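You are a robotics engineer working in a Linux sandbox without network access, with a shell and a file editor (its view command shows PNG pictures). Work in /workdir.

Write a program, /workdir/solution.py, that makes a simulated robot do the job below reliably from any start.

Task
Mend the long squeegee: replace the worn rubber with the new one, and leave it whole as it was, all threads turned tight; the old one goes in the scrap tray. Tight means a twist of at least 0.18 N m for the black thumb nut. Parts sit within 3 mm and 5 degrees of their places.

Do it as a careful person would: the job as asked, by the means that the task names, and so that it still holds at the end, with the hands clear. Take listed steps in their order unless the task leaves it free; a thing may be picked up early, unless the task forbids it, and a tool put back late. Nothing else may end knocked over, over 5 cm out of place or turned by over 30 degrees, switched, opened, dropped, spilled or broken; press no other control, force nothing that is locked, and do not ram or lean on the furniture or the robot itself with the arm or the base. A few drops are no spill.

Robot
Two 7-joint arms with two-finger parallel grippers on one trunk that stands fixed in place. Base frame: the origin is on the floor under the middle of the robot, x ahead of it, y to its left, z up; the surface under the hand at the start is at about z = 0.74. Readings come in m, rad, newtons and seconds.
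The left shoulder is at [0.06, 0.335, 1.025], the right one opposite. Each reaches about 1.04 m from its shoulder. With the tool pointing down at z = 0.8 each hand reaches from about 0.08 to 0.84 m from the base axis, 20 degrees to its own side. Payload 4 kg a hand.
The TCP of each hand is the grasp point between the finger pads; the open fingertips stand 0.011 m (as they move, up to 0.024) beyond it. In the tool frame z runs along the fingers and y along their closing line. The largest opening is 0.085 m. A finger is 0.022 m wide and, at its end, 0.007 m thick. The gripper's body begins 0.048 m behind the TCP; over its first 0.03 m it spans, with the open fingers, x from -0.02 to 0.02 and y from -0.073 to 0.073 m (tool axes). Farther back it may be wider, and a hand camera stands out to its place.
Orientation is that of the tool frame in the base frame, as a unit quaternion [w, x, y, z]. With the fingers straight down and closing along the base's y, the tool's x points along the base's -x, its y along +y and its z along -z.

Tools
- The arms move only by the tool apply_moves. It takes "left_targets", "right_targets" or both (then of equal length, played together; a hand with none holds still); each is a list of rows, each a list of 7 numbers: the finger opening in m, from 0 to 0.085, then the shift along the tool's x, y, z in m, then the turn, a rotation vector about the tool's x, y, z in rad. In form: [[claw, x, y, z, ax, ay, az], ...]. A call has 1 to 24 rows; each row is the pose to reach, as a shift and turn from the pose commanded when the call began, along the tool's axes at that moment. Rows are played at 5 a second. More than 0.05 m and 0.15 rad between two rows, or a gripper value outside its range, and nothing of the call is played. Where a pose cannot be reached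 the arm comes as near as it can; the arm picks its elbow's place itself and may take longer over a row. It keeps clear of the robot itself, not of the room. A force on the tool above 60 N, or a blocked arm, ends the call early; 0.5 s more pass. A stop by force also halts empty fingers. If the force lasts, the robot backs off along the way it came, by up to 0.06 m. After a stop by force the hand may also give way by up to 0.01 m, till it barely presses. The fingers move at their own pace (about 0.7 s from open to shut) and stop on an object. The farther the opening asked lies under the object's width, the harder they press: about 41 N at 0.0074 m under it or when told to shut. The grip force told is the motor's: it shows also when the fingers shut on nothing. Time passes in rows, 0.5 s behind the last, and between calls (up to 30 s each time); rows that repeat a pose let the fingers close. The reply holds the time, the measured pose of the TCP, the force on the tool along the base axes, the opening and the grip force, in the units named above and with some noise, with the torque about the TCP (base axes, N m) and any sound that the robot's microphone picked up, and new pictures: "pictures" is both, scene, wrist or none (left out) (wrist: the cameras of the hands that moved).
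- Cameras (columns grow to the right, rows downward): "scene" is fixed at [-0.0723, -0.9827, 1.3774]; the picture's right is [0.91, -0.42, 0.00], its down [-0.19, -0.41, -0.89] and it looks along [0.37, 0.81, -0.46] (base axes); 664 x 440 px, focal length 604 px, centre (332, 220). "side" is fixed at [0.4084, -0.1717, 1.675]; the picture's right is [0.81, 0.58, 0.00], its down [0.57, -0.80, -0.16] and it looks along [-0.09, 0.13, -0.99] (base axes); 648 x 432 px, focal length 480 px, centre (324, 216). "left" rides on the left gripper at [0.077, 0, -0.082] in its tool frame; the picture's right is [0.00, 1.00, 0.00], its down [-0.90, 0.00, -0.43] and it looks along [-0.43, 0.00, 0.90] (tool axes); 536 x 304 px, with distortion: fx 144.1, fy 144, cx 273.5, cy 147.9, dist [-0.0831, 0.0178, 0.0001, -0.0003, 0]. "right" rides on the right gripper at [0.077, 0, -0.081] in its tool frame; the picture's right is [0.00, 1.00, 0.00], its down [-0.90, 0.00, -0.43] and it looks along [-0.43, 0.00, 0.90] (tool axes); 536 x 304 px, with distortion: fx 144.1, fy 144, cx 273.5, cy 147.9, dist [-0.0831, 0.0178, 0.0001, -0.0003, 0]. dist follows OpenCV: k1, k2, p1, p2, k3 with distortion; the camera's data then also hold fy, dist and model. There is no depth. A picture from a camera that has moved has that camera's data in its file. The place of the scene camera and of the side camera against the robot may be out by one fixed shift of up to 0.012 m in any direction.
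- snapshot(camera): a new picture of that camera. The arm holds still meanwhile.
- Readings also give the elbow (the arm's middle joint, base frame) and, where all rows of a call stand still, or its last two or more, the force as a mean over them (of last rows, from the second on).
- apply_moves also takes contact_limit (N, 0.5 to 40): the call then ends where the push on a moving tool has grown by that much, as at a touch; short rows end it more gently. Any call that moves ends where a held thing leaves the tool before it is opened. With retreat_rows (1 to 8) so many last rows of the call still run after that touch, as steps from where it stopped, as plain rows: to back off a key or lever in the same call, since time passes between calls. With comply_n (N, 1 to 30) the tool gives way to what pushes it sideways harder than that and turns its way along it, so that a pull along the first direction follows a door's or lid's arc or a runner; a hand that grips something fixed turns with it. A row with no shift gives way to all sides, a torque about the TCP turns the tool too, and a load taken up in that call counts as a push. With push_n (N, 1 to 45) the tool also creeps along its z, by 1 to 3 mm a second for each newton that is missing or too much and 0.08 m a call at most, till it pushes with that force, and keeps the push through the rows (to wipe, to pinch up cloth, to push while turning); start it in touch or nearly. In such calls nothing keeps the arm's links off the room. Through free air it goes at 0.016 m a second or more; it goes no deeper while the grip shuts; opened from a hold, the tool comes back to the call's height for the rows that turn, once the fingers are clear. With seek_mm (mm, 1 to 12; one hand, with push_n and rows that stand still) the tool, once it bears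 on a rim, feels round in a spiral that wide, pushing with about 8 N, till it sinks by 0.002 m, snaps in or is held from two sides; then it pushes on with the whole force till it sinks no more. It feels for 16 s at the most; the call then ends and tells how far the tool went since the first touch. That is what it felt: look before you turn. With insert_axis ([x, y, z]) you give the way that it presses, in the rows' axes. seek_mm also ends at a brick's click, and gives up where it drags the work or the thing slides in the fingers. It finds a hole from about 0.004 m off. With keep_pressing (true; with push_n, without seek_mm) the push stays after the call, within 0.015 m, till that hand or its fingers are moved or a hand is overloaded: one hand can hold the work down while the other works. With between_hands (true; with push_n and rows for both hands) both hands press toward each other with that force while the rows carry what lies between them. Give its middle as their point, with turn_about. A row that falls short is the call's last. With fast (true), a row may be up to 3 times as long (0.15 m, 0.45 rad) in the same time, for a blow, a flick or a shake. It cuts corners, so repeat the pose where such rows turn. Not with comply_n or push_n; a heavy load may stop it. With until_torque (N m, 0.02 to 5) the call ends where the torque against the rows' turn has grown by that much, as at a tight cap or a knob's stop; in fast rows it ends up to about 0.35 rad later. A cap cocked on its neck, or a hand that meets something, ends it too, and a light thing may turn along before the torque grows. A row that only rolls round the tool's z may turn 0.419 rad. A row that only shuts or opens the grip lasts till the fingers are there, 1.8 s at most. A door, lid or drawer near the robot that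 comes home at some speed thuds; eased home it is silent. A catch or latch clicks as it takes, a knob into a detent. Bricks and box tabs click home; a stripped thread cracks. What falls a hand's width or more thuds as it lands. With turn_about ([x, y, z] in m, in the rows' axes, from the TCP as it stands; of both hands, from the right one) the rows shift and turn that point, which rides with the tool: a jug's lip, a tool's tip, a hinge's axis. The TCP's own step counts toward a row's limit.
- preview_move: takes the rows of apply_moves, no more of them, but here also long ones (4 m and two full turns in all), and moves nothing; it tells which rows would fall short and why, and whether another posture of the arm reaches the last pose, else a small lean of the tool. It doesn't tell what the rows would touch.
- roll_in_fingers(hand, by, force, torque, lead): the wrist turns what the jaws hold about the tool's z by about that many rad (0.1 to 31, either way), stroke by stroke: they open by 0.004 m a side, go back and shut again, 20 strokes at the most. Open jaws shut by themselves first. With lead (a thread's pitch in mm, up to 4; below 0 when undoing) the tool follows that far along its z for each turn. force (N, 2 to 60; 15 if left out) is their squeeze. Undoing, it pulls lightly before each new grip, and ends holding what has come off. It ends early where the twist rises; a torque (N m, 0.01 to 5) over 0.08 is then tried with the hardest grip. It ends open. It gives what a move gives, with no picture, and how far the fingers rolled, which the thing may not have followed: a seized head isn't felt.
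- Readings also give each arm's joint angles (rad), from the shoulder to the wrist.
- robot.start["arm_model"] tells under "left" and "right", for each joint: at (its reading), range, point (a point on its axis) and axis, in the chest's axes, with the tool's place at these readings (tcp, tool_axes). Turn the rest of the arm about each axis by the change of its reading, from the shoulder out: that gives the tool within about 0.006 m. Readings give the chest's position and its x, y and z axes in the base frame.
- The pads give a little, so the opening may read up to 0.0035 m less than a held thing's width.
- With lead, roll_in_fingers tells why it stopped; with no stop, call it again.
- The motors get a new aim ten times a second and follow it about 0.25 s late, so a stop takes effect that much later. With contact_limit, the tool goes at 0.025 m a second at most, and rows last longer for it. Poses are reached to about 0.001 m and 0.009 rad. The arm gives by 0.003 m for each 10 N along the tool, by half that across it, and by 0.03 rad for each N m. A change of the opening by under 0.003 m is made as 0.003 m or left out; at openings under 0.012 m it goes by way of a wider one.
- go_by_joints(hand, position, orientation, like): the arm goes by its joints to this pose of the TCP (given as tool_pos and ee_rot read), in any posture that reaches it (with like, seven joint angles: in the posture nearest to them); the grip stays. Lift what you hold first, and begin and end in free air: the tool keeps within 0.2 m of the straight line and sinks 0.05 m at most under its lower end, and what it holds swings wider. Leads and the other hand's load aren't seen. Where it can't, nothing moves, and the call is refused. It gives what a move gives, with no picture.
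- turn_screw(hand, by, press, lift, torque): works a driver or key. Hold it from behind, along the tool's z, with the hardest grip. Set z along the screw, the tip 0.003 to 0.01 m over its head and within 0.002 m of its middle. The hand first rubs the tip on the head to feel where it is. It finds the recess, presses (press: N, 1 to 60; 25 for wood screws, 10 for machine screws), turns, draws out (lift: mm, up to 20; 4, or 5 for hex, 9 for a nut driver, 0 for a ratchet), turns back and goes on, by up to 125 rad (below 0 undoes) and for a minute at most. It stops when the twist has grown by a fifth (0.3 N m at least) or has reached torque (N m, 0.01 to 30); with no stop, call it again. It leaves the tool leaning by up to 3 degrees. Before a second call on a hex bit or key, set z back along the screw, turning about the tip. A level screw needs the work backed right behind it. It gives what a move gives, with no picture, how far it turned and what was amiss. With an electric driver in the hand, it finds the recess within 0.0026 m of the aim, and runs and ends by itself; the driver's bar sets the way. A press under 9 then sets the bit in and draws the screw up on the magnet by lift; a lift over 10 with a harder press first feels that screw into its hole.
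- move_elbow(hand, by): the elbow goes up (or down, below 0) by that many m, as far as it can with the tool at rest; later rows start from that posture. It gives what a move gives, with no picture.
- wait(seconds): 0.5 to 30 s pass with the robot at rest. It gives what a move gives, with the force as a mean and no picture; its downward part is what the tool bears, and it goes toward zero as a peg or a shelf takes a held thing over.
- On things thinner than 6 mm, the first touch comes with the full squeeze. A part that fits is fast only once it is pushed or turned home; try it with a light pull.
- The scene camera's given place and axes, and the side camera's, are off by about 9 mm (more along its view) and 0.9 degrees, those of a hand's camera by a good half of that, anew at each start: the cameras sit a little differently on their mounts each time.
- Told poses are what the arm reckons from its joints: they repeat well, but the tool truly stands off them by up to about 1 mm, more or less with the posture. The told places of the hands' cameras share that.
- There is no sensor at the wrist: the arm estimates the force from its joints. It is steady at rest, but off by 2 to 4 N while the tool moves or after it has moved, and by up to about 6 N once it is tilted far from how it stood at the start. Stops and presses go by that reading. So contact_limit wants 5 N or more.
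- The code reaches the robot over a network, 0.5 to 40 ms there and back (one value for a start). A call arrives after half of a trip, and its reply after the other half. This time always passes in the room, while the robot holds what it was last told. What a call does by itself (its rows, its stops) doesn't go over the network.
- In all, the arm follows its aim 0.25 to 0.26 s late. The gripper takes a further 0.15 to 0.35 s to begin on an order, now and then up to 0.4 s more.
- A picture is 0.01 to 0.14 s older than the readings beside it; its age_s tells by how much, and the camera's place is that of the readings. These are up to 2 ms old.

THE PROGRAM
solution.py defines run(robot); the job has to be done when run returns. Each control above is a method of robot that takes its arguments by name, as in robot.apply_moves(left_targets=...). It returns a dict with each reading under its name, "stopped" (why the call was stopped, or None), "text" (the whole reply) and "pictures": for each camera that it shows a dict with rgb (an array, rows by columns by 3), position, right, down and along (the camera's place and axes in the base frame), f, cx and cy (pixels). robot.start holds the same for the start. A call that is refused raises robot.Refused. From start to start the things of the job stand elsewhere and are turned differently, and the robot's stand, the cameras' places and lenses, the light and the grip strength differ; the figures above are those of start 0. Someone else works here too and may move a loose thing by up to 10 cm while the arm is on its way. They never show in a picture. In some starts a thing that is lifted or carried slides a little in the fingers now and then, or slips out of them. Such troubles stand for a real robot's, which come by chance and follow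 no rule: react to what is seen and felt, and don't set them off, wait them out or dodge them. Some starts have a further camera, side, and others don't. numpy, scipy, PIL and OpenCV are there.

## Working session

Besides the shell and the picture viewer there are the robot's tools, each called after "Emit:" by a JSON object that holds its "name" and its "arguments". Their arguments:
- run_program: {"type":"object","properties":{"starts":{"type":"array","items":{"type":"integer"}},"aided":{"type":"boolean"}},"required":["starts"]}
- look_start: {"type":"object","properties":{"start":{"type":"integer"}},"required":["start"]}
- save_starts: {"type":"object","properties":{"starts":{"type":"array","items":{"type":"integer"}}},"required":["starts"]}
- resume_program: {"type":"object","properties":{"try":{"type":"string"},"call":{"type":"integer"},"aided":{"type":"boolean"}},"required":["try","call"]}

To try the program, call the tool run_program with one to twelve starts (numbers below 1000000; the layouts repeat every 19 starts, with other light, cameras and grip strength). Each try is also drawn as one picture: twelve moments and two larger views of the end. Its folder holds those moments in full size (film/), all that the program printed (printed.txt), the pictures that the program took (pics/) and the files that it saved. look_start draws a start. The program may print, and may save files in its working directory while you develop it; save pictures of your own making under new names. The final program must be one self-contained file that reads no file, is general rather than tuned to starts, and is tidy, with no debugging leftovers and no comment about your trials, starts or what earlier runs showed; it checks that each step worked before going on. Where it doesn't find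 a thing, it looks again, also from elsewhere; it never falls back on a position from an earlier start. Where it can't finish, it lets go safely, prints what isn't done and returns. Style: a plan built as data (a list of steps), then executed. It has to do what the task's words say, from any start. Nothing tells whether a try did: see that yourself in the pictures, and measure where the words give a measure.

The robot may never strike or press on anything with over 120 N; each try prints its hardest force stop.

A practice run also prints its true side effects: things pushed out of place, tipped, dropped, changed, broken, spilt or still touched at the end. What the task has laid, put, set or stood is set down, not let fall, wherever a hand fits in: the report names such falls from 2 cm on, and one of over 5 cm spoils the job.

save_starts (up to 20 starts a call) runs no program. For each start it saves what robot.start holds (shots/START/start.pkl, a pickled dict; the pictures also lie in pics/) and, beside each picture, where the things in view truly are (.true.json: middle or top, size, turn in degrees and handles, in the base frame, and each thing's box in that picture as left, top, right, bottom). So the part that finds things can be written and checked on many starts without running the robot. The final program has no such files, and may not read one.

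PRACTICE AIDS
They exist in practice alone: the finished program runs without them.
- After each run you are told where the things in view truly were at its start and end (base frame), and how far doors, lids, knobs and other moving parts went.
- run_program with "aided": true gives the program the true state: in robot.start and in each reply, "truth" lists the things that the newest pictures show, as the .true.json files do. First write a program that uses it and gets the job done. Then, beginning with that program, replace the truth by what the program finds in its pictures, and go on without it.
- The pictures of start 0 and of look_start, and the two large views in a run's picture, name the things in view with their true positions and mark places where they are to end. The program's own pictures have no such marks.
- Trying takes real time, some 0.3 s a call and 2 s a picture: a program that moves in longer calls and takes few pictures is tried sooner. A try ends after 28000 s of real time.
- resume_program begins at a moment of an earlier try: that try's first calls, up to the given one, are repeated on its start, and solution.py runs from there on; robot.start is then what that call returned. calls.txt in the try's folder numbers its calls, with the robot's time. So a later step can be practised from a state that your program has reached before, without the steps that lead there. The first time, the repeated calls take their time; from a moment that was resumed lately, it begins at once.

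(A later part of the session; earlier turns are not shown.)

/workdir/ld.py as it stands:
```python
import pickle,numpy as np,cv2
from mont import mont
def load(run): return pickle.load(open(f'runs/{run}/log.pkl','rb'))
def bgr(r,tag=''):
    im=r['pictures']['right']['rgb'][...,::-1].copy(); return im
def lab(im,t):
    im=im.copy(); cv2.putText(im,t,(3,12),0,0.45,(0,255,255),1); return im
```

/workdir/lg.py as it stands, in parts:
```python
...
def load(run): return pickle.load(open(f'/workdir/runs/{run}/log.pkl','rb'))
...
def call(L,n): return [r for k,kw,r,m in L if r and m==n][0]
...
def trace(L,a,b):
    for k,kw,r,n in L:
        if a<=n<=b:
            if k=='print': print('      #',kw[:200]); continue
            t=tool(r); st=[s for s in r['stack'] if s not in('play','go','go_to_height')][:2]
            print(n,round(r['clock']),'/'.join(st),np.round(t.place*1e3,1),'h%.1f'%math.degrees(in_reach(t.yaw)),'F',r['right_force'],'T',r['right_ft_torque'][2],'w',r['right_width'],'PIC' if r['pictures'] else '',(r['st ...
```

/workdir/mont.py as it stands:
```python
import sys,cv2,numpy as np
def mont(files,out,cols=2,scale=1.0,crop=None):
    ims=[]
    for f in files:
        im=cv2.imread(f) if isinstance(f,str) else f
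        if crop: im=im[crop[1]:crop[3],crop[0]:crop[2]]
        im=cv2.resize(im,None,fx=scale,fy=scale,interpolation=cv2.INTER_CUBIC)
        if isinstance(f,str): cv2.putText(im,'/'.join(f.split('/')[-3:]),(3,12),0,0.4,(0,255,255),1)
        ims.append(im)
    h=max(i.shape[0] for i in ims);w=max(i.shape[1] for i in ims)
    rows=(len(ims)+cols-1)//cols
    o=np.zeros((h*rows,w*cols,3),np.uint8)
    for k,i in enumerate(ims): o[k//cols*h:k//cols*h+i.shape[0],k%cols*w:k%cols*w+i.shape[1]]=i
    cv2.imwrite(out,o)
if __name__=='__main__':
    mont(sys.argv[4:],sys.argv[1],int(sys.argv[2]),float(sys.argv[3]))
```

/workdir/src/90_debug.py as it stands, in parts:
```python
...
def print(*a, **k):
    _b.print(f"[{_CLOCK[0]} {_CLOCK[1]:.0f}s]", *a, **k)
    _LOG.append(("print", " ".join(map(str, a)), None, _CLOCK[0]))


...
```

```bash
cd /workdir && cat src/40_job.py; cat src/90_debug.py
```

```text
# ---------------------------------------------------------------- the job
LEFT_REST = (0.36, 0.52, 1.0)
RIGHT_REST = (0.38, -0.2, 1.1)
FIRST_LOOKOUTS = ((0.45, 0.0, 1.03), (0.42, -0.15, 1.05), (0.42, 0.15, 1.05), (0.32, 0.0, 1.08))
# Lookouts in the squeegee's frame: x, y, z and heading in degrees.
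LOOKOUTS = ((-0.06, 0.0, 0.97, 0), (-0.03, 0.13, 0.91, 0), (-0.03, -0.13, 0.91, 0), (0.04, 0.0, 0.88, 0),
            (-0.13, 0.08, 0.92, -90), (-0.13, -0.08, 0.92, -270), (-0.1, 0.0, 0.92, -180))
CALIBRATION_LOOKOUTS = ((0.02, -0.08, 0.85, 0), (0.02, 0.08, 0.85, 0), (0.03, 0.0, 0.83, 0),
                        (0.0, -0.03, 0.825, -90), (-0.03, 0.0, 0.83, -180), (0.0, 0.03, 0.825, -270),
                        (0.0, 0.0, 0.9, -270))
TRAVEL_Z = 0.83                     # of the empty hand
CARRY_Z = STUD_Z + 0.004            # of a carried part's underside
NUT_OPENING = 0.037
NUT_GRIP_Z = grip_height(BAR_Z, NUT_WIDTH) + 0.0005
THREAD_START_Z = STUD_Z - 0.003     # where a nut's underside rests before it is turned
TIGHT = 0.3                         # N m, with room above the 0.18 asked
TIGHTENING_STEP = math.radians(7)
TRIES = 5
# Where to try next when a hole misses its stud: x and y in mm, turn in degrees.
STRIP_SEARCH = ((0, 0, 0), (0, 0, 0), (1.3, 0, 0), (-1.3, 0, 0), (0, 1.3, 0), (0, -1.3, 0), (0, 0, 0.7),
                (0, 0, -0.7), (1.3, 1.3, 0), (-1.3, 1.3, 0), (-1.3, -1.3, 0), (1.3, -1.3, 0))


class Job:
    def __init__(self, robot):
        self.left, self.hand = Hand(robot, "left"), Hand(robot, "right")
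        self.frame = None           # the squeegee's, on the floor under its middle stud
        self.tray = None
        self.strips = {}            # where each free strip was last seen
        self.loose_nuts = []        # the same for the tops of the nuts laid aside
        self.held = None            # the pose in the tool of the top of what is held
        self.held_width = self.held_thickness = None
        self.way_back = None        # the tool's pose at which the held part could be set down

    # ------------------------------------------------------------ the hand, empty or not
    def check_grip(self):
        if self.held is not None and abs(self.hand.width - self.held_width) > 0.004:
            self.held = None
            raise Lost("it slipped out of the fingers")

    def check_stop(self, free):
        """After a move that should have met nothing."""
        if not free:
            reason = self.hand.reply["stopped"]
            self.hand.set_fingers(self.hand.opening)
            self.check_grip()
            raise Trouble(f"the arm was stopped: {reason}")
        self.check_grip()

    def move(self, goal, **options):
        self.check_stop(self.hand.go(goal, **options))

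    def rise(self, z, **options):
        if self.hand.z < z - 0.001:
            self.check_stop(self.hand.go_to_height(z, **options))

    def travel(self, goal):
        """Up, across and down, clear of all that is on the table."""
        level = TRAVEL_Z if self.held is None else self.carry_height()
        self.rise(level)
        self.move(goal.raised(max(0.0, level - goal.place[2])))
        if goal.place[2] < level:
            self.move(goal)

    def carry_height(self):
        return CARRY_Z + self.held.place[2] + self.held_thickness

    def look(self):
        view = self.hand.look()
        self.check_grip()
        return view

    def look_from(self, x, y, z, heading):
        self.travel(pointing_down(self.frame([x, y, z]), self.frame.yaw + math.radians(heading)))
        return self.look()

    def search(self, name, spot):
        """Look for a thing from one lookout after another."""
        if self.held is None:
            self.rise(TRAVEL_Z)
            self.hand.set_fingers(FULL_OPENING)
        for lookout in LOOKOUTS:
            found = spot(self.look_from(*lookout))
            if found is not None:
                return found
        raise Trouble(f"the {name} is nowhere to be seen")

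    def grasp(self, goal, width):
        """Go down round a part and shut; True if something of that width is in the fingers."""
        hand, opening = self.hand, self.hand.opening
        self.check_stop(hand.settle_at(Pose(at_height(goal.place, min(hand.z, goal.place[2] + 0.02)), goal.axes)))
        for _ in range(2):
            if not hand.feel_down(goal, step=0.004, limit=9):
                break
        if hand.z < goal.place[2] + 0.003:
            hand.settle_at(Pose(at_height(goal.place, max(goal.place[2], hand.z - 0.001)), goal.axes))
            hand.set_fingers(0.0)
            if abs(hand.width - width + 0.001) < 0.0035:
                return True
            hand.set_fingers(opening)
        self.rise(TRAVEL_Z)
        return False

    def hold(self, top, thickness):
        self.held, self.held_thickness = self.hand.tool.inverse() @ top, thickness
        self.held_width = self.hand.width

    def release(self):
        self.held = None
        self.hand.set_fingers(self.held_width + 0.011)
        self.hand.go_to_height(self.hand.z + 0.02, step=0.01)

    def feel_down(self, goal, **options):
        touched = self.hand.feel_down(goal, **options)
        if touched:
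            self.hand.set_fingers(self.hand.opening)
        self.check_grip()
        return touched

    def set_down(self, goal):
        """Lower the held part till it bears, which should be at goal; True if so, and it is let go."""
        self.feel_down(goal.raised(0.008), step=0.004, limit=8)
        for _ in range(3):
            self.feel_down(goal.raised(-0.004))
            if self.hand.z < goal.place[2] + 0.004:
                self.release()
                return True
        self.rise(self.carry_height())
        return False

    def let_go(self):
        """Leave nothing in the hand, and the hand clear."""
        hand = self.hand
        try:
            if self.held is not None and self.way_back is not None:
                self.travel(self.way_back.raised(0.015))
            if self.held is not None:
                self.feel_down(Pose(at_height(hand.aim.place, grip_height(TABLE_Z, hand.width) - 0.003),
                                    hand.aim.axes))
        except Trouble as trouble:
            print("while letting go:", trouble)
        self.held = None
        hand.set_fingers(min(max(hand.width + 0.011, hand.opening), FULL_OPENING))
        hand.go_to_height(max(hand.z, 0.95))

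    # ------------------------------------------------------------ getting ready
    def ready_arms(self):
        for hand in (self.left, self.hand):
            hand.go(pointing_down([0.38, hand.tool.place[1], 1.1], 0.0))
        self.left.go(pointing_down(LEFT_REST, 0.0))
        self.hand.take_posture(pointing_down(RIGHT_REST, 0.0), WORK_POSTURE)
        self.hand.set_fingers(FULL_OPENING)

    def find_squeegee(self):
        """Also finds how the hand's camera sits on its mount."""
        for lookout in FIRST_LOOKOUTS:
            self.move(pointing_down(lookout, 0.0))
            self.frame = spot_squeegee(self.look(), lookout, 0.3)
            if self.frame is None:
                continue
            views = [self.look_from(*lookout) for lookout in CALIBRATION_LOOKOUTS]
            fit = calibrate(views, self.frame)
            if fit is not None:
                self.hand.mount, self.frame = fit
                return
            self.rise(1.0)
        raise Trouble("the squeegee is nowhere to be seen")

    def find_tray(self):
        self.tray = self.search("scrap tray", lambda view: spot_tray(
            view, self.frame([-0.08, 0, 0]), 0.35, None if self.held is None else view.tool @ self.held))

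    def find_strip(self, strip):
        middle = self.frame([-0.05, 0, TABLE_Z + strip.thickness])
        self.strips[strip] = self.search(strip.name, lambda view: spot_strip(view, strip, middle, 0.33))

    # ------------------------------------------------------------ the squeegee's place
    def seat(self, strip):
        return self.frame.raised(strip.seat_z + strip.thickness)

    def stud(self, k, z):
        return self.frame([0.0, STUDS[k], z])

    def measure_squeegee(self, top):
        """Correct the frame by the strip that lies uppermost on the studs, or by the bare plate."""
        across = -0.04 if top is None else top.middle
        for y, z, heading in ((0.0, 0.825, -90), (0.0, 0.825, -270), (0.02, 0.85, -90)):
            view = self.look_from(across, y, z, heading)
            if top is None:
                pose, score = fit_outline(view, PLATE_OUTLINE, self.frame.raised(PLATE_Z), LEVEL)
            else:
                pose, score = fit_outline(view, strip_outline(top, False), self.seat(top), LEVEL)
            if score > 0.75:
                self.frame = Pose(at_height(pose.place, 0.0), spin(pose.yaw))
                return
        raise Trouble(f"the {top.name if top else 'bare plate'} is not to be seen in its place")

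    # ------------------------------------------------------------ strips
    def grip_on(self, strip, pose):
        """The tool's pose for holding a strip across its middle."""
        heading = in_reach(pose.yaw + ALONG)
        if not HEADING_LOW <= heading <= HEADING_HIGH:
            heading += math.pi
        middle = pose([strip.middle, 0, -strip.thickness])
        return pointing_down(at_height(middle, grip_height(middle[2], strip.width)), heading)

    def take_strip(self, strip, pose):
        if not self.grasp(self.grip_on(strip, pose), strip.width):
            return False
        self.hold(pose, strip.thickness)
        return True

    def lift_off(self, strip):
        """Take a strip off the studs."""
        for _ in range(TRIES):
            self.hand.set_fingers(strip.width + 0.013)
            self.measure_squeegee(strip)
            if self.take_strip(strip, self.seat(strip)):
                self.way_back = None
                self.rise(self.carry_height(), step=0.003)
                return
        raise Trouble(f"the {strip.name} could not be gripped")

    def pick_up(self, strip):
        """Take a free strip, wherever it lies by now."""
        for _ in range(2 * TRIES):
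            if strip not in self.strips:
                self.find_strip(strip)
            known = self.strips.pop(strip)
            self.rise(TRAVEL_Z)
            self.hand.set_fingers(strip.width + 0.014)
            self.travel(self.grip_on(strip, known).raised(0.04))
            view = self.look()
            pose, score = fit_strip(view, strip, known, LYING)
            if score < 0.75:
                pose = spot_strip(view, strip, known.place, 0.18)
                if pose is not None:
                    self.strips[strip] = pose
                continue
            self.strips[strip] = pose
            if self.take_strip(strip, pose):
                self.way_back = self.hand.aim
                self.rise(self.carry_height(), step=0.01)
                return
        raise Trouble(f"the {strip.name} could not be picked up")

    def measure_held(self, strip):
        """See how the strip lies in the fingers."""
        view = self.look()
        best, best_score = None, 0.6
        for tilt, slide in itertools.product((0, 0.07, -0.07, 0.15, -0.15), (0, 6, -6, 12, -12, 18, -18, 24, -24)):
            guess = (view.tool @ self.held).nudged([0, slide / 1000, 0, tilt, 0, 0])
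            pose, score = fit_strip(view, strip, guess, HELD, width=view.opening)
            if score > best_score:
                best, best_score = pose, score
            if best_score > 0.75:
                break
        if best is not None:
            self.held = view.tool.inverse() @ best
        return view

    def carry_strip(self, strip, first, deliver):
        """Take a strip by first and deliver it, picking it up again wherever it is lost."""
        for _ in range(TRIES):
            try:
                first(strip)
                deliver(strip)
                return
            except Lost as lost:
                print(f"the {strip.name}: {lost}")
                self.strips.pop(strip, None)
                first = self.pick_up
        raise Trouble(f"the {strip.name} kept slipping")

    def lay_on_handle(self, strip):
        self.measure_held(strip)
        place = self.frame @ Pose([HANDLE_MIDDLE, 0, HANDLE_Z + strip.thickness], np.eye(3))
        goal = place @ self.held.inverse()
        self.move(Pose(at_height(goal.place, self.carry_height()), goal.axes))
        if not self.set_down(goal):
            raise Trouble("something lies on the handle")
        self.strips[strip] = place

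    def lay_in_tray(self, strip):
        for _ in range(TRIES):
            tray = self.tray if math.cos(self.tray.yaw - (self.hand.aim @ self.held).yaw) > 0 \
                else self.tray.nudged([0, 0, 0, 0, 0, math.pi])
            place = tray @ Pose([-strip.middle, 0, TRAY_FLOOR + strip.thickness - TRAY_RIM], np.eye(3))
            goal = place @ self.held.inverse()
            self.move(Pose(at_height(goal.place, self.carry_height()), goal.axes))
            seen, score = fit_outline(self.measure_held(strip), TRAY_OUTLINE, tray, LEVEL, TRAY_REACHES)
            if score < 0.55:
                self.find_tray()
                continue
            self.tray = seen
            place = seen @ tray.inverse() @ place
            goal = place @ self.held.inverse()
            self.move(Pose(at_height(goal.place, self.hand.z), goal.axes))
            if self.set_down(goal):
                self.strips[strip] = place
                return
        raise Trouble("no way into the scrap tray was found")

    def lay_on_studs(self, strip):
        hand = self.hand
        seat = self.seat(strip)
        if strip is BAR and abs(in_reach((seat @ self.held.inverse()).yaw) - ALONG) > 1:
            seat = seat.nudged([0, 0, 0, 0, 0, math.pi])
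        clear = STUD_Z + 0.003 - strip.seat_z
        goal = seat @ self.held.inverse()
        self.move(Pose(at_height(goal.place, max(self.carry_height(), goal.place[2] + clear)), goal.axes))
        for x, y, turn in STRIP_SEARCH:
            self.measure_held(strip)
            goal = seat.nudged([x / 1000, y / 1000, 0, 0, 0, math.radians(turn)]) @ self.held.inverse()
            self.check_stop(hand.settle_at(goal.raised(clear)))
            if not self.feel_down(goal.raised(clear - 0.01), step=0.001, limit=8):
                for limit in (8, 12, 16):
                    self.feel_down(goal.raised(-0.002), limit=limit)
                    if hand.z < goal.place[2] + 0.002:
                        self.release()
                        return
            print(f"the {strip.name} missed the studs at {hand.z - goal.place[2]:.4f}")
            self.rise(goal.place[2] + clear + 0.001, step=0.003)
        raise Trouble(f"the {strip.name} would not go over the studs")

    def take_off_bar(self):
        self.carry_strip(BAR, self.lift_off, self.lay_on_handle)

    def scrap_worn_rubber(self):
        self.carry_strip(WORN, self.lift_off, self.lay_in_tray)

    def fit_new_rubber(self):
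        self.measure_squeegee(None)
        self.carry_strip(NEW, self.pick_up, self.lay_on_studs)

    def put_back_bar(self):
        self.measure_squeegee(NEW)
        self.carry_strip(BAR, self.pick_up, self.lay_on_studs)

    # ------------------------------------------------------------ nuts
    def nut_on_stud(self, k, heading):
        """Where the top of the nut that is screwed onto stud k is; the hand ends above it."""
        self.rise(TRAVEL_Z)
        self.hand.set_fingers(NUT_OPENING)
        for turn in (heading, ALONG, 2 * ALONG):
            self.travel(pointing_down(self.stud(k, 0.825), turn))
            top = nut_near(self.look(), self.stud(k, NUT_Z), 0.008)
            if top is not None:
                self.travel(pointing_down(at_height(top, 0.825), heading))
                return top
        raise Trouble("no nut is to be seen on that stud")

    def regrip(self, place, heading):
        """Open, go back round the nut and shut on it again."""
        hand = self.hand
        if abs(heading - hand.heading) > 0.01:
            hand.set_fingers(NUT_OPENING)
            hand.roll(heading - hand.heading)
        self.check_stop(hand.go(pointing_down(place, heading), rest=1))
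        hand.set_fingers(0.0)
        if abs(hand.width - NUT_WIDTH) > 0.004:
            raise Trouble("the nut is not between the fingers")

    def unscrew(self, k):
        hand = self.hand
        top = self.nut_on_stud(k, HEADING_LOW)
        if not self.grasp(pointing_down(at_height(top, NUT_GRIP_Z), HEADING_LOW), NUT_WIDTH):
            raise Trouble("the nut could not be gripped")
        rise = LEAD * STROKE / (2 * math.pi)
        needed = math.ceil((THREAD_START_Z - BAR_Z + 0.0008) / rise)
        for stroke in range(needed + 2 * TRIES):
            if stroke:
                self.regrip(at_height(top, NUT_GRIP_Z + min(stroke, needed - 1) * rise), HEADING_LOW)
            hand.roll(STROKE, rise)
            if stroke + 1 >= needed and self.nut_comes_off(k):
                return
        raise Trouble("the nut does not come off")

    def nut_comes_off(self, k):
        """Lift the nut a little and see whether the squeegee stays; if it does not, lower it again."""
        hand = self.hand
        before, low = hand.look(), hand.aim
        hand.go(low.raised(0.006), step=0.002)
        x, y = np.meshgrid(np.arange(-0.044, -0.02, 0.001), STUDS[k] + np.arange(-0.045, 0.045, 0.001))
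        points = self.frame(np.stack([x, y, np.full_like(x, BAR.seat_z)], -1))
        if came_along(before, hand.look(), points):
            hand.go(low, step=0.002)
            return False
        self.hold(Pose(at_height(hand.tool.place, hand.z - low.place[2] + THREAD_START_Z + NUT_HEIGHT), np.eye(3)),
                  NUT_HEIGHT)
        self.way_back = None
        return True

    def lay_nut_aside(self):
        """Set the nut down on the nearest bare place."""
        hand = self.hand
        try:
            start, shunned = hand.tool.place, list(self.loose_nuts)
            self.rise(self.carry_height() + 0.006)
            self.move(pointing_down(hand.aim.place, self.frame.yaw))
            for lookout in (None,) + LOOKOUTS:
                view = self.look() if lookout is None else self.look_from(*lookout)
                places = [place for place in spot_bare_places(view, self.frame, 0.036)
                          if all(flat_distance(place, other) > 0.046 for other in shunned)]
                if not places:
                    continue
                place = min(places, key=lambda place: flat_distance(place, start))
                top = Pose(at_height(place, TABLE_Z + NUT_HEIGHT), np.eye(3))
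                goal = pointing_down(top.place + self.held.place[2] * UP, self.frame.yaw)
                self.move(Pose(at_height(place, self.carry_height() + 0.006), goal.axes))
                if self.set_down(goal):
                    self.loose_nuts.append(top.place)
                    return
                shunned.append(place)
            raise Trouble("there is no room for the nut")
        except Lost as lost:
            print(f"a nut: {lost}")
            self.loose_nuts.append(self.find_nut())

    def find_nut(self):
        """A loose nut other than those whose places are known."""
        def spot(view):
            for _, top in spot_nuts(view, self.frame([-0.05, 0, TABLE_Z + NUT_HEIGHT]), 0.3):
                on_stud = any(flat_distance(view.lift(top, NUT_Z), self.stud(k, 0)) < 0.008 for k in range(3))
                known = any(flat_distance(top, other) < 0.012 for other in self.loose_nuts)
                if not on_stud and not known and self.frame.inverse()(top)[0] < 0.12:
                    return top
            return None

        return self.search("nut", spot)

    def pick_up_nut(self):
        hand = self.hand
        known = self.loose_nuts.pop() if self.loose_nuts else None
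        for _ in range(2 * TRIES):
            if known is None:
                known = self.find_nut()
            self.rise(TRAVEL_Z)
            hand.set_fingers(NUT_OPENING + 0.003)
            grip_z = grip_height(known[2] - NUT_HEIGHT, NUT_WIDTH)
            self.travel(pointing_down(at_height(known, grip_z + 0.03), HEADING_HIGH))
            known = nut_near(self.look(), known, 0.02)
            if known is not None and self.grasp(pointing_down(at_height(known, grip_z), HEADING_HIGH), NUT_WIDTH):
                view = hand.look()
                top = nut_near(view, at_height(hand.tool.place, known[2]), 0.005)
                self.hold(Pose(known if top is None else top, np.eye(3)), NUT_HEIGHT)
                self.way_back = hand.aim
                return
        raise Trouble("the nut could not be picked up")

    def nut_has_slid(self):
        view = self.look()
        top = nut_near(view, view.tool(self.held.place), 0.004)
        print("   nut in hand", None if top is None else np.round((view.tool.inverse()(top) - self.held.place) * 1e3, 1))
        return top is None or flat_distance(top, view.tool(self.held.place)) > 0.001

    def set_nut_on_stud(self, k):
        """Lower the held nut over the stud's tip, down to where the thread starts; True if it got there."""
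        hand = self.hand
        seated = self.stud(k, THREAD_START_Z + NUT_HEIGHT)
        goal = pointing_down(seated - spin(HEADING_HIGH) @ DOWN @ self.held.place, HEADING_HIGH)
        self.rise(self.carry_height() + 0.006, step=0.01)
        self.move(Pose(at_height(goal.place, hand.aim.place[2]), goal.axes))
        for _ in range(3):
            if self.nut_has_slid():
                break
            self.check_stop(hand.settle_at(goal.raised(0.006)))
            self.feel_down(goal.raised(-0.002), step=0.001, limit=6)
            print(f"   nut rests {hand.z - goal.place[2]:.4f}")
            if hand.z > goal.place[2] + 0.0016:
                hand.play([[0.0] * 7] * 2, push_n=8, seek_mm=4)
                self.check_grip()
                print(f"   after seek {hand.z - goal.place[2]:.4f}")
            if abs(hand.z - goal.place[2]) < 0.0016 and not self.nut_has_slid():
                return True
            self.rise(goal.place[2] + 0.009, step=0.003)
        return False

    def start_nut(self, k):
        for _ in range(2 * TRIES):
            self.measure_squeegee(BAR)
            try:
                self.pick_up_nut()
                if self.set_nut_on_stud(k):
                    return
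                self.lay_nut_aside()
            except Lost as lost:
                print(f"a nut: {lost}")
        raise Trouble("the nut would not go over its stud")

    def screw_down(self, k):
        """Turn the nut that the hand has set on its stud down to the bar, and tight."""
        hand = self.hand
        axis, self.held = hand.tool(self.held.place), None
        sink = LEAD * STROKE / (2 * math.pi)
        for stroke in range(int((THREAD_START_Z - BAR_Z - 0.0005) / sink)):
            gap = THREAD_START_Z - BAR_Z - stroke * sink
            if stroke == 2:
                hand.set_fingers(NUT_OPENING)
                seen = nut_near(hand.look(), at_height(axis, NUT_Z + gap), 0.005)
                print("   axis", None if seen is None else np.round((seen - axis) * 1e3, 1), np.round((self.stud(k, 0) - axis) * 1e3, 1))
                axis = axis if seen is None else seen
            if stroke:
                self.regrip(at_height(axis, NUT_GRIP_Z + gap), HEADING_HIGH)
            if stroke < 2:
                hand.roll(-STROKE, push_n=6)
            else:
                hand.roll(-STROKE, -sink)
        self.turn_tight(at_height(axis, NUT_GRIP_Z + 0.0005))

    def turn_tight(self, place):
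        """Turn a nut on till it has twice borne the twist.  The twist is the torque right after a
        short step less the torque with the fingers open."""
        hand = self.hand
        strokes, proofs, twist = 0, 0, 0.0
        while strokes < 8:
            heading = hand.heading
            if heading - 2 * TIGHTENING_STEP < HEADING_LOW:
                heading += (HEADING_HIGH + 0.05 - heading) // NUT_FLATS * NUT_FLATS
                strokes += 1
            self.regrip(place, heading)
            if twist < TIGHT / 3:
                free = hand.roll(HEADING_LOW + TIGHTENING_STEP - heading, rate=0.22, until_torque=0.25)
                print(f"   run on {free} h {math.degrees(hand.heading):.0f}")
            hand.roll(-TIGHTENING_STEP)
            twist = hand.twist
            hand.set_fingers(NUT_OPENING)
            twist -= hand.twist
            print(f"   h {math.degrees(hand.heading):.0f} twist {twist:.2f} w {hand.width}")
            proofs += twist >= TIGHT
            if proofs == 2:
                self.rise(0.825, step=0.01)
                return
        raise Trouble("the nut does not get tight")

    # ------------------------------------------------------------ the end
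    def check_work(self):
        self.hand.set_fingers(FULL_OPENING)
        self.measure_squeegee(NEW)
        self.find_tray()
        self.find_strip(WORN)
        corners = [[x, y, 0] for x in (WORN.front, WORN.back) for y in (-HALF_LENGTH, HALF_LENGTH)]
        corners = self.tray.inverse()(self.strips[WORN](corners))
        if np.any(np.abs(corners[:, :2]) > [TRAY_WIDTH / 2, TRAY_LENGTH / 2]):
            raise Trouble("the worn rubber is not inside the scrap tray")

    def stand_clear(self):
        self.travel(pointing_down(RIGHT_REST, 0.0))


def make_plan():
    """The steps, as (what it does, method of Job, its arguments)."""
    plan = [("get the arms ready", Job.ready_arms, ()),
            ("find the squeegee", Job.find_squeegee, ()),
            ("find the new rubber", Job.find_strip, (NEW,)),
            ("find the scrap tray", Job.find_tray, ())]
    for k in (0, 1, 2):
        plan += [(f"unscrew nut {k + 1}", Job.unscrew, (k,)),
                 (f"lay nut {k + 1} aside", Job.lay_nut_aside, ())]
    plan += [("take off the clamp bar", Job.take_off_bar, ()),
             ("put the worn rubber in the scrap tray", Job.scrap_worn_rubber, ()),
             ("fit the new rubber", Job.fit_new_rubber, ()),
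             ("put back the clamp bar", Job.put_back_bar, ())]
    for k in (2, 1, 0):
        plan += [(f"set nut {k + 1} on its stud", Job.start_nut, (k,)),
                 (f"screw nut {k + 1} tight", Job.screw_down, (k,))]
    plan += [("look the work over", Job.check_work, ()),
             ("take the hand clear", Job.stand_clear, ())]
    return plan


def run(robot):
    job, plan = Job(robot), make_plan()
    for index, (what, method, arguments) in enumerate(plan):
        try:
            method(job, *arguments)
        except (Trouble, robot.Refused) as trouble:
            print(f"Could not {what}: {trouble}.")
            print("Not done:", "; ".join(step[0] for step in plan[index:]))
            job.let_go()
            return
        print("done:", what)


# ---------------------------------------------------------------- debug (not in the final file)
import pickle as _pickle, builtins as _b, traceback as _tb
_real_run = run
_LOG = []
_CLOCK = [0, 0]


def print(*a, **k):
    _b.print(f"[{_CLOCK[0]} {_CLOCK[1]:.0f}s]", *a, **k)
    _LOG.append(("print", " ".join(map(str, a)), None, _CLOCK[0]))


class _Spy:
    def __init__(self, robot):
        self._r, self.start, self.Refused = robot, robot.start, robot.Refused

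    def __getattr__(self, name):
        def call(**kw):
            import sys
            r = getattr(self._r, name)(**kw)
            _CLOCK[0] += 1
            _CLOCK[1] = r.get("clock", _CLOCK[1])
            f, names = sys._getframe(1), []
            while f and f.f_code.co_name != "run":
                names.append(f.f_code.co_name); f = f.f_back
            keep = {k: v for k, v in r.items() if k not in ("text", "pictures")}
            keep["stack"] = names
            keep["pictures"] = {c: {**p, "rgb": cv2.imencode(".png", np.asarray(p["rgb"]))[1].tobytes()} for c, p in (r.get("pictures") or {}).items()}
            _LOG.append((name, kw, keep, _CLOCK[0]))
            extra = [k for k in r if not k.startswith(("left_", "right_", "clock", "chest", "right joints", "left joints", "stopped", "text", "pictures", "truth"))]
            if (r.get("stopped") and not ("contact_limit" in kw or "until_torque" in kw)) or extra:
                print("   !", name, names[2:5], r.get("stopped"), [(k, r[k]) for k in extra])
            return r
        return call


def run(robot):
    try:
        _real_run(_Spy(robot))
    except Exception:
        _b.print(_tb.format_exc())
    finally:
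        _pickle.dump(_LOG, open("log.pkl", "wb"))
        _b.print("." * 1900)
        _b.print([e[1][:150] for e in _LOG if e[0] == "print" and not e[1].startswith("Not done")][-1:])
```

```bash
cd /workdir && cat lg.py && cat t12.py && cat src/91_early.py src/92_exp.py && ls runs runs/014* | head -60
```

```text
import pickle,numpy as np,cv2,math,glob,time
from mont import mont
from ld import lab
exec(''.join(open(f'/workdir/src/{n}.py').read() for n in ('10_head','20_vision','30_hand','40_job')))
np.set_printoptions(precision=4,suppress=True,linewidth=200)
def load(run): return pickle.load(open(f'/workdir/runs/{run}/log.pkl','rb'))
def tool(r): return Pose(r['right_tool_pos'],Rotation.from_quat(np.roll(r['right_ee_rot'],-1)).as_matrix())
def rgb(r,c='right'): return cv2.imdecode(np.frombuffer(r['pictures'][c]['rgb'],np.uint8),1)
def mk(r,mount=np.zeros(6)): return View({**r['pictures']['right'],'rgb':rgb(r)},tool(r),r['right_width'],mount)
def pics(L,name=None): return [(n,r) for k,kw,r,n in L if r and r['pictures'] and (name is None or name in r['stack'])]
def call(L,n): return [r for k,kw,r,m in L if r and m==n][0]
def cal(L):
    p=pics(L,'find_squeegee'); v=mk(p[-8][1]); f=spot_squeegee(v,v.tool.place,0.3)
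    return calibrate([mk(r) for n,r in p[-7:]],f)
def P(p,c=(0,0)):
    if p is None: return 'None'
    e=Rotation.from_matrix(p.axes).as_euler('zxy',degrees=True)
    return '(%.1f %.1f z%.1f yaw%.2f tx%.1f ty%.1f)'%((p.place[0]-c[0])*1e3,(p.place[1]-c[1])*1e3,p.place[2]*1e3,*e)
def show(L,ns,cols=3,scale=1.0,crop=None,out='v/a.png'):
    ims=[]
    for n in ns:
        r=call(L,n); im=rgb(r)[...,::-1]
        if crop: im=im[crop[1]:crop[3],crop[0]:crop[2]]
        im=cv2.resize(im,None,fx=scale,fy=scale,interpolation=cv2.INTER_CUBIC)
        ims.append(lab(im,f"{n} {[s for s in r['stack'] if s not in ('play','look')][:2]}"))
    mont(ims,out,cols)
def trace(L,a,b):
    for k,kw,r,n in L:
        if a<=n<=b:
            if k=='print': print('      #',kw[:200]); continue
            t=tool(r); st=[s for s in r['stack'] if s not in('play','go','go_to_height')][:2]
            print(n,round(r['clock']),'/'.join(st),np.round(t.place*1e3,1),'h%.1f'%math.degrees(in_reach(t.yaw)),'F',r['right_force'],'T',r['right_ft_torque'][2],'w',r['right_width'],'PIC' if r['pictures'] else '',(r['stopped'] or '')[:60])
from lg import *
import sys,collections
for run in sys.argv[1:]:
    L=load(run)
    c=collections.Counter()
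    for n,r in pics(L):
        st=[s for s in r['stack'] if s not in('play','look','look_from','search','carry_strip')]
        c[st[0]+'<'+st[-1]]+=1
    print(run,' '.join(f'{k}:{v}' for k,v in c.items() if not k.startswith(('find_squeegee',))))
_uns = Job.unscrew
def _early(self, k):
    global THREAD_START_Z
    hand = self.hand
    top = self.nut_on_stud(k, HEADING_LOW)
    self.grasp(pointing_down(at_height(top, NUT_GRIP_Z), HEADING_LOW), NUT_WIDTH)
    rise = LEAD * STROKE / (2 * math.pi)
    for stroke in range(12):
        if stroke:
            self.regrip(at_height(top, NUT_GRIP_Z + min(stroke, 7) * rise), HEADING_LOW)
        hand.roll(STROKE, rise)
        if stroke in (4, 5) or stroke >= 7:
            off = self.nut_comes_off(k)
            print("stroke", stroke, "off", off)
            if off and stroke < 7:
                self.held = None
                hand.go(hand.aim.raised(-0.006), step=0.002)
            elif off:
                return
    raise Trouble("no")
Job.unscrew = _early


def _exp(robot):
    job = Job(robot); hand = job.hand
    hand.opening = 0.0
    hand.mount = np.array([0.0045843374716373845, 0.0006764780959481504, 0.006369373911594006, 0.0021565171884287667, -0.0016536814454983888, -0.0052828345795637634])
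    job.frame = Pose([0.4304, 0.0905, 0], spin(math.radians(0.09)))
    job.loose_nuts = [np.array([0.4149, -0.0747, 0.755]), np.array([0.3523, 0.1173, 0.755])]
    p0 = hand.tool.place
    hand.play([[0, 0, 0, 0, 0, 0, 0]] * 2, push_n=8, seek_mm=4)
    print("seek", (hand.tool.place - p0) * 1e3, hand.reply["stopped"], hand.reading("force"), hand.reply["text"][-300:])
    plan = make_plan()
    i = [s[0] for s in plan].index("screw nut 3 tight")
    for what, method, arguments in plan[i:]:
        method(job, *arguments)
        print("done:", what)
_real_run = _exp
runs:
002_start0
003_start0
004_start0
005_start0
005_start8
006_start0
007_start0
007_start14
007_start16
007_start2
007_start5
007_start9
008_start0
009_start16
009_start2
009_start3
010_start0
010_start14
010_start5
011_start0
012_start0
013_start14
014_start20
014_start21
014_start22
014_start23
014_start24
014_start25
014_start26
014_start27
014_start28
014_start29
014_start30
014_start31

runs/014_start20:
calls.txt
film
film.png
log.pkl
pics
printed.txt
solution.py

runs/014_start21:
calls.txt
film
film.png
log.pkl
pics
printed.txt
solution.py

runs/014_start22:
calls.txt
film
film.png
log.pkl
pics
```

View /workdir/start0/pics/000_side.png

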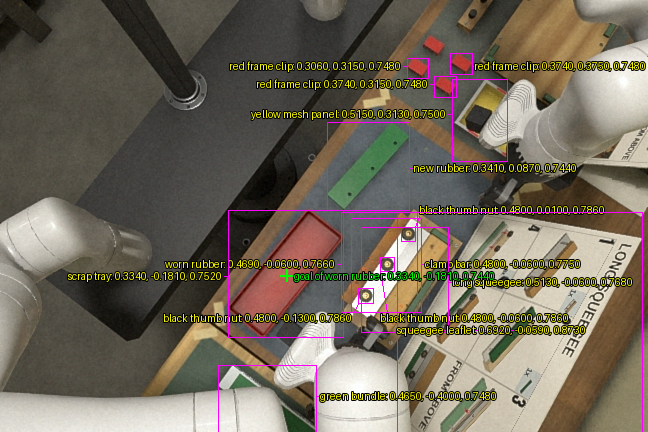

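```bash
cd /workdir && grep -n "slipped\|!" runs/014_start27/printed.txt | head; python3 -c "
from lg import *
L=load('014_start27')
n=[m for k,kw,r,m in L if k=='print' and 'slipped' in kw][0]
trace(L,n-7,n+14)
print(call(L,n-1).keys())
print([ (m,r['stopped']) for k,kw,r,m in L if r and n-2<=m<=n])
"
```

```text
14:[322 577s]    ! apply_moves ['move', 'lay_on_studs', 'carry_strip'] stopped in row 1 (right hand): the held thing left the tool; the commanded pose is now the measured one []
15:[323 577s] the clamp bar: it slipped out of the fingers
19:[387 679s]    ! apply_moves ['start_nut'] None [('the right tool went since the first touch', [-0.0004, 0.002, 0.0])]
316 570 settle_at/grasp [588.6 -11.5 817.7] h-89.9 F [1.9, -0.7, -0.3] T -0.1 w 0.0365  
317 571 settle_at/grasp [588.4 -11.3 817.6] h-89.9 F [1.7, -0.9, -0.2] T -0.09 w 0.0365  
318 573 feel_down/grasp [587.8 -10.9 796.8] h-89.9 F [1.5, -1.7, 0.6] T 0.15 w 0.0365  
319 574 settle_at/grasp [588.2 -10.7 797.4] h-89.9 F [1.3, -1.7, 0.7] T 0.14 w 0.0365  
320 575 set_fingers/grasp [588.2 -10.8 797.4] h-89.9 F [1.5, -1.7, 0.7] T 0.13 w 0.0221  
321 576 rise/pick_up [588.3 -10.4 816.8] h-89.9 F [-0.6, -2.5, -1.0] T -0.18 w 0.0221  
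322 577 move/lay_on_studs [572.9 -11.9 816.8] h-90.0 F [1.1, -1.8, -0.3] T -0.01 w 0.0  stopped in row 1 (right hand): the held thing left the tool;
      #    ! apply_moves ['move', 'lay_on_studs', 'carry_strip'] stopped in row 1 (right hand): the held thing left the tool; the commanded pose is now the measured one []
323 577 set_fingers/check_stop [572.8 -11.9 816.6] h-89.9 F [0.4, -0.2, 0.6] T -0.14 w 0.0  
      # the clamp bar: it slipped out of the fingers
324 578 rise/search [572.8 -11.8 830.4] h-89.9 F [0.8, -1.7, -0.3] T -0.1 w 0.0  
325 580 set_fingers/search [572.7 -11.7 830.1] h-89.9 F [0.7, -1.7, -0.3] T -0.12 w 0.0848  
326 583 move/travel [470.1 -11.3 970.2] h0.1 F [1.1, -1.1, -0.4] T -0.08 w 0.0848  
327 584 look/look [470.1 -11.1 969.7] h-0.0 F [1.5, -1.3, -0.2] T -0.02 w 0.0848 PIC 
328 586 set_fingers/pick_up [470.1 -11.1 969.7] h-0.0 F [1.4, -1.5, -0.3] T -0.03 w 0.0365  
329 591 move/travel [538.3 -10.3 892.6] h-155.5 F [-0.1, 0.0, -0.8] T 0.13 w 0.0365  
330 594 move/travel [587.9 -10.4 836.2] h-268.7 F [-0.2, -2.1, 1.5] T -0.25 w 0.0365  
331 595 look/look [588.1 -10.6 836.9] h-268.7 F [0.7, -1.9, 0.5] T -0.12 w 0.0365 PIC 
332 596 settle_at/grasp [588.8  -9.6 817.1] h-269.6 F [0.7, -1.1, -0.3] T -0.24 w 0.0365  
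333 597 settle_at/grasp [588.8  -9.7 817.2] h-269.6 F [0.7, -1.1, -0.3] T -0.23 w 0.0365  
334 598 settle_at/grasp [588.6 -10.5 817.4] h-269.6 F [-0.5, -0.8, 0.6] T -0.15 w 0.0365  
335 600 feel_down/grasp [587.8 -10.5 796.7] h-269.6 F [0.0, -2.4, 0.1] T 0.03 w 0.0365  
336 601 settle_at/grasp [588.1 -10.5 797. ] h-269.6 F [-0.1, -2.2, 0.0] T 0.04 w 0.0365  
337 602 settle_at/grasp [588.1 -10.5 796.9] h-269.6 F [-0.2, -2.4, -0.1] T 0.05 w 0.0365  
dict_keys(['stopped', 'clock', 'left_tool_pos', 'left_ee_rot', 'left_force', 'left_ft_torque', 'left_width', 'left_grasp_force', 'left_joint angles', 'left_elbow', 'right_tool_pos', 'right_ee_rot', 'right_force', 'right_ft_torque', 'right_width', 'right_grasp_force', 'right_joint angles', 'right_elbow', "right joints allow a turn about the tool's z of", 'chest position', 'chest axes', 'stopped in row 1 (right hand)', 'stack', 'pictures'])
[(321, None), (322, 'stopped in row 1 (right hand): the held thing left the tool; the commanded pose is now the measured one'), (323, None)]
```

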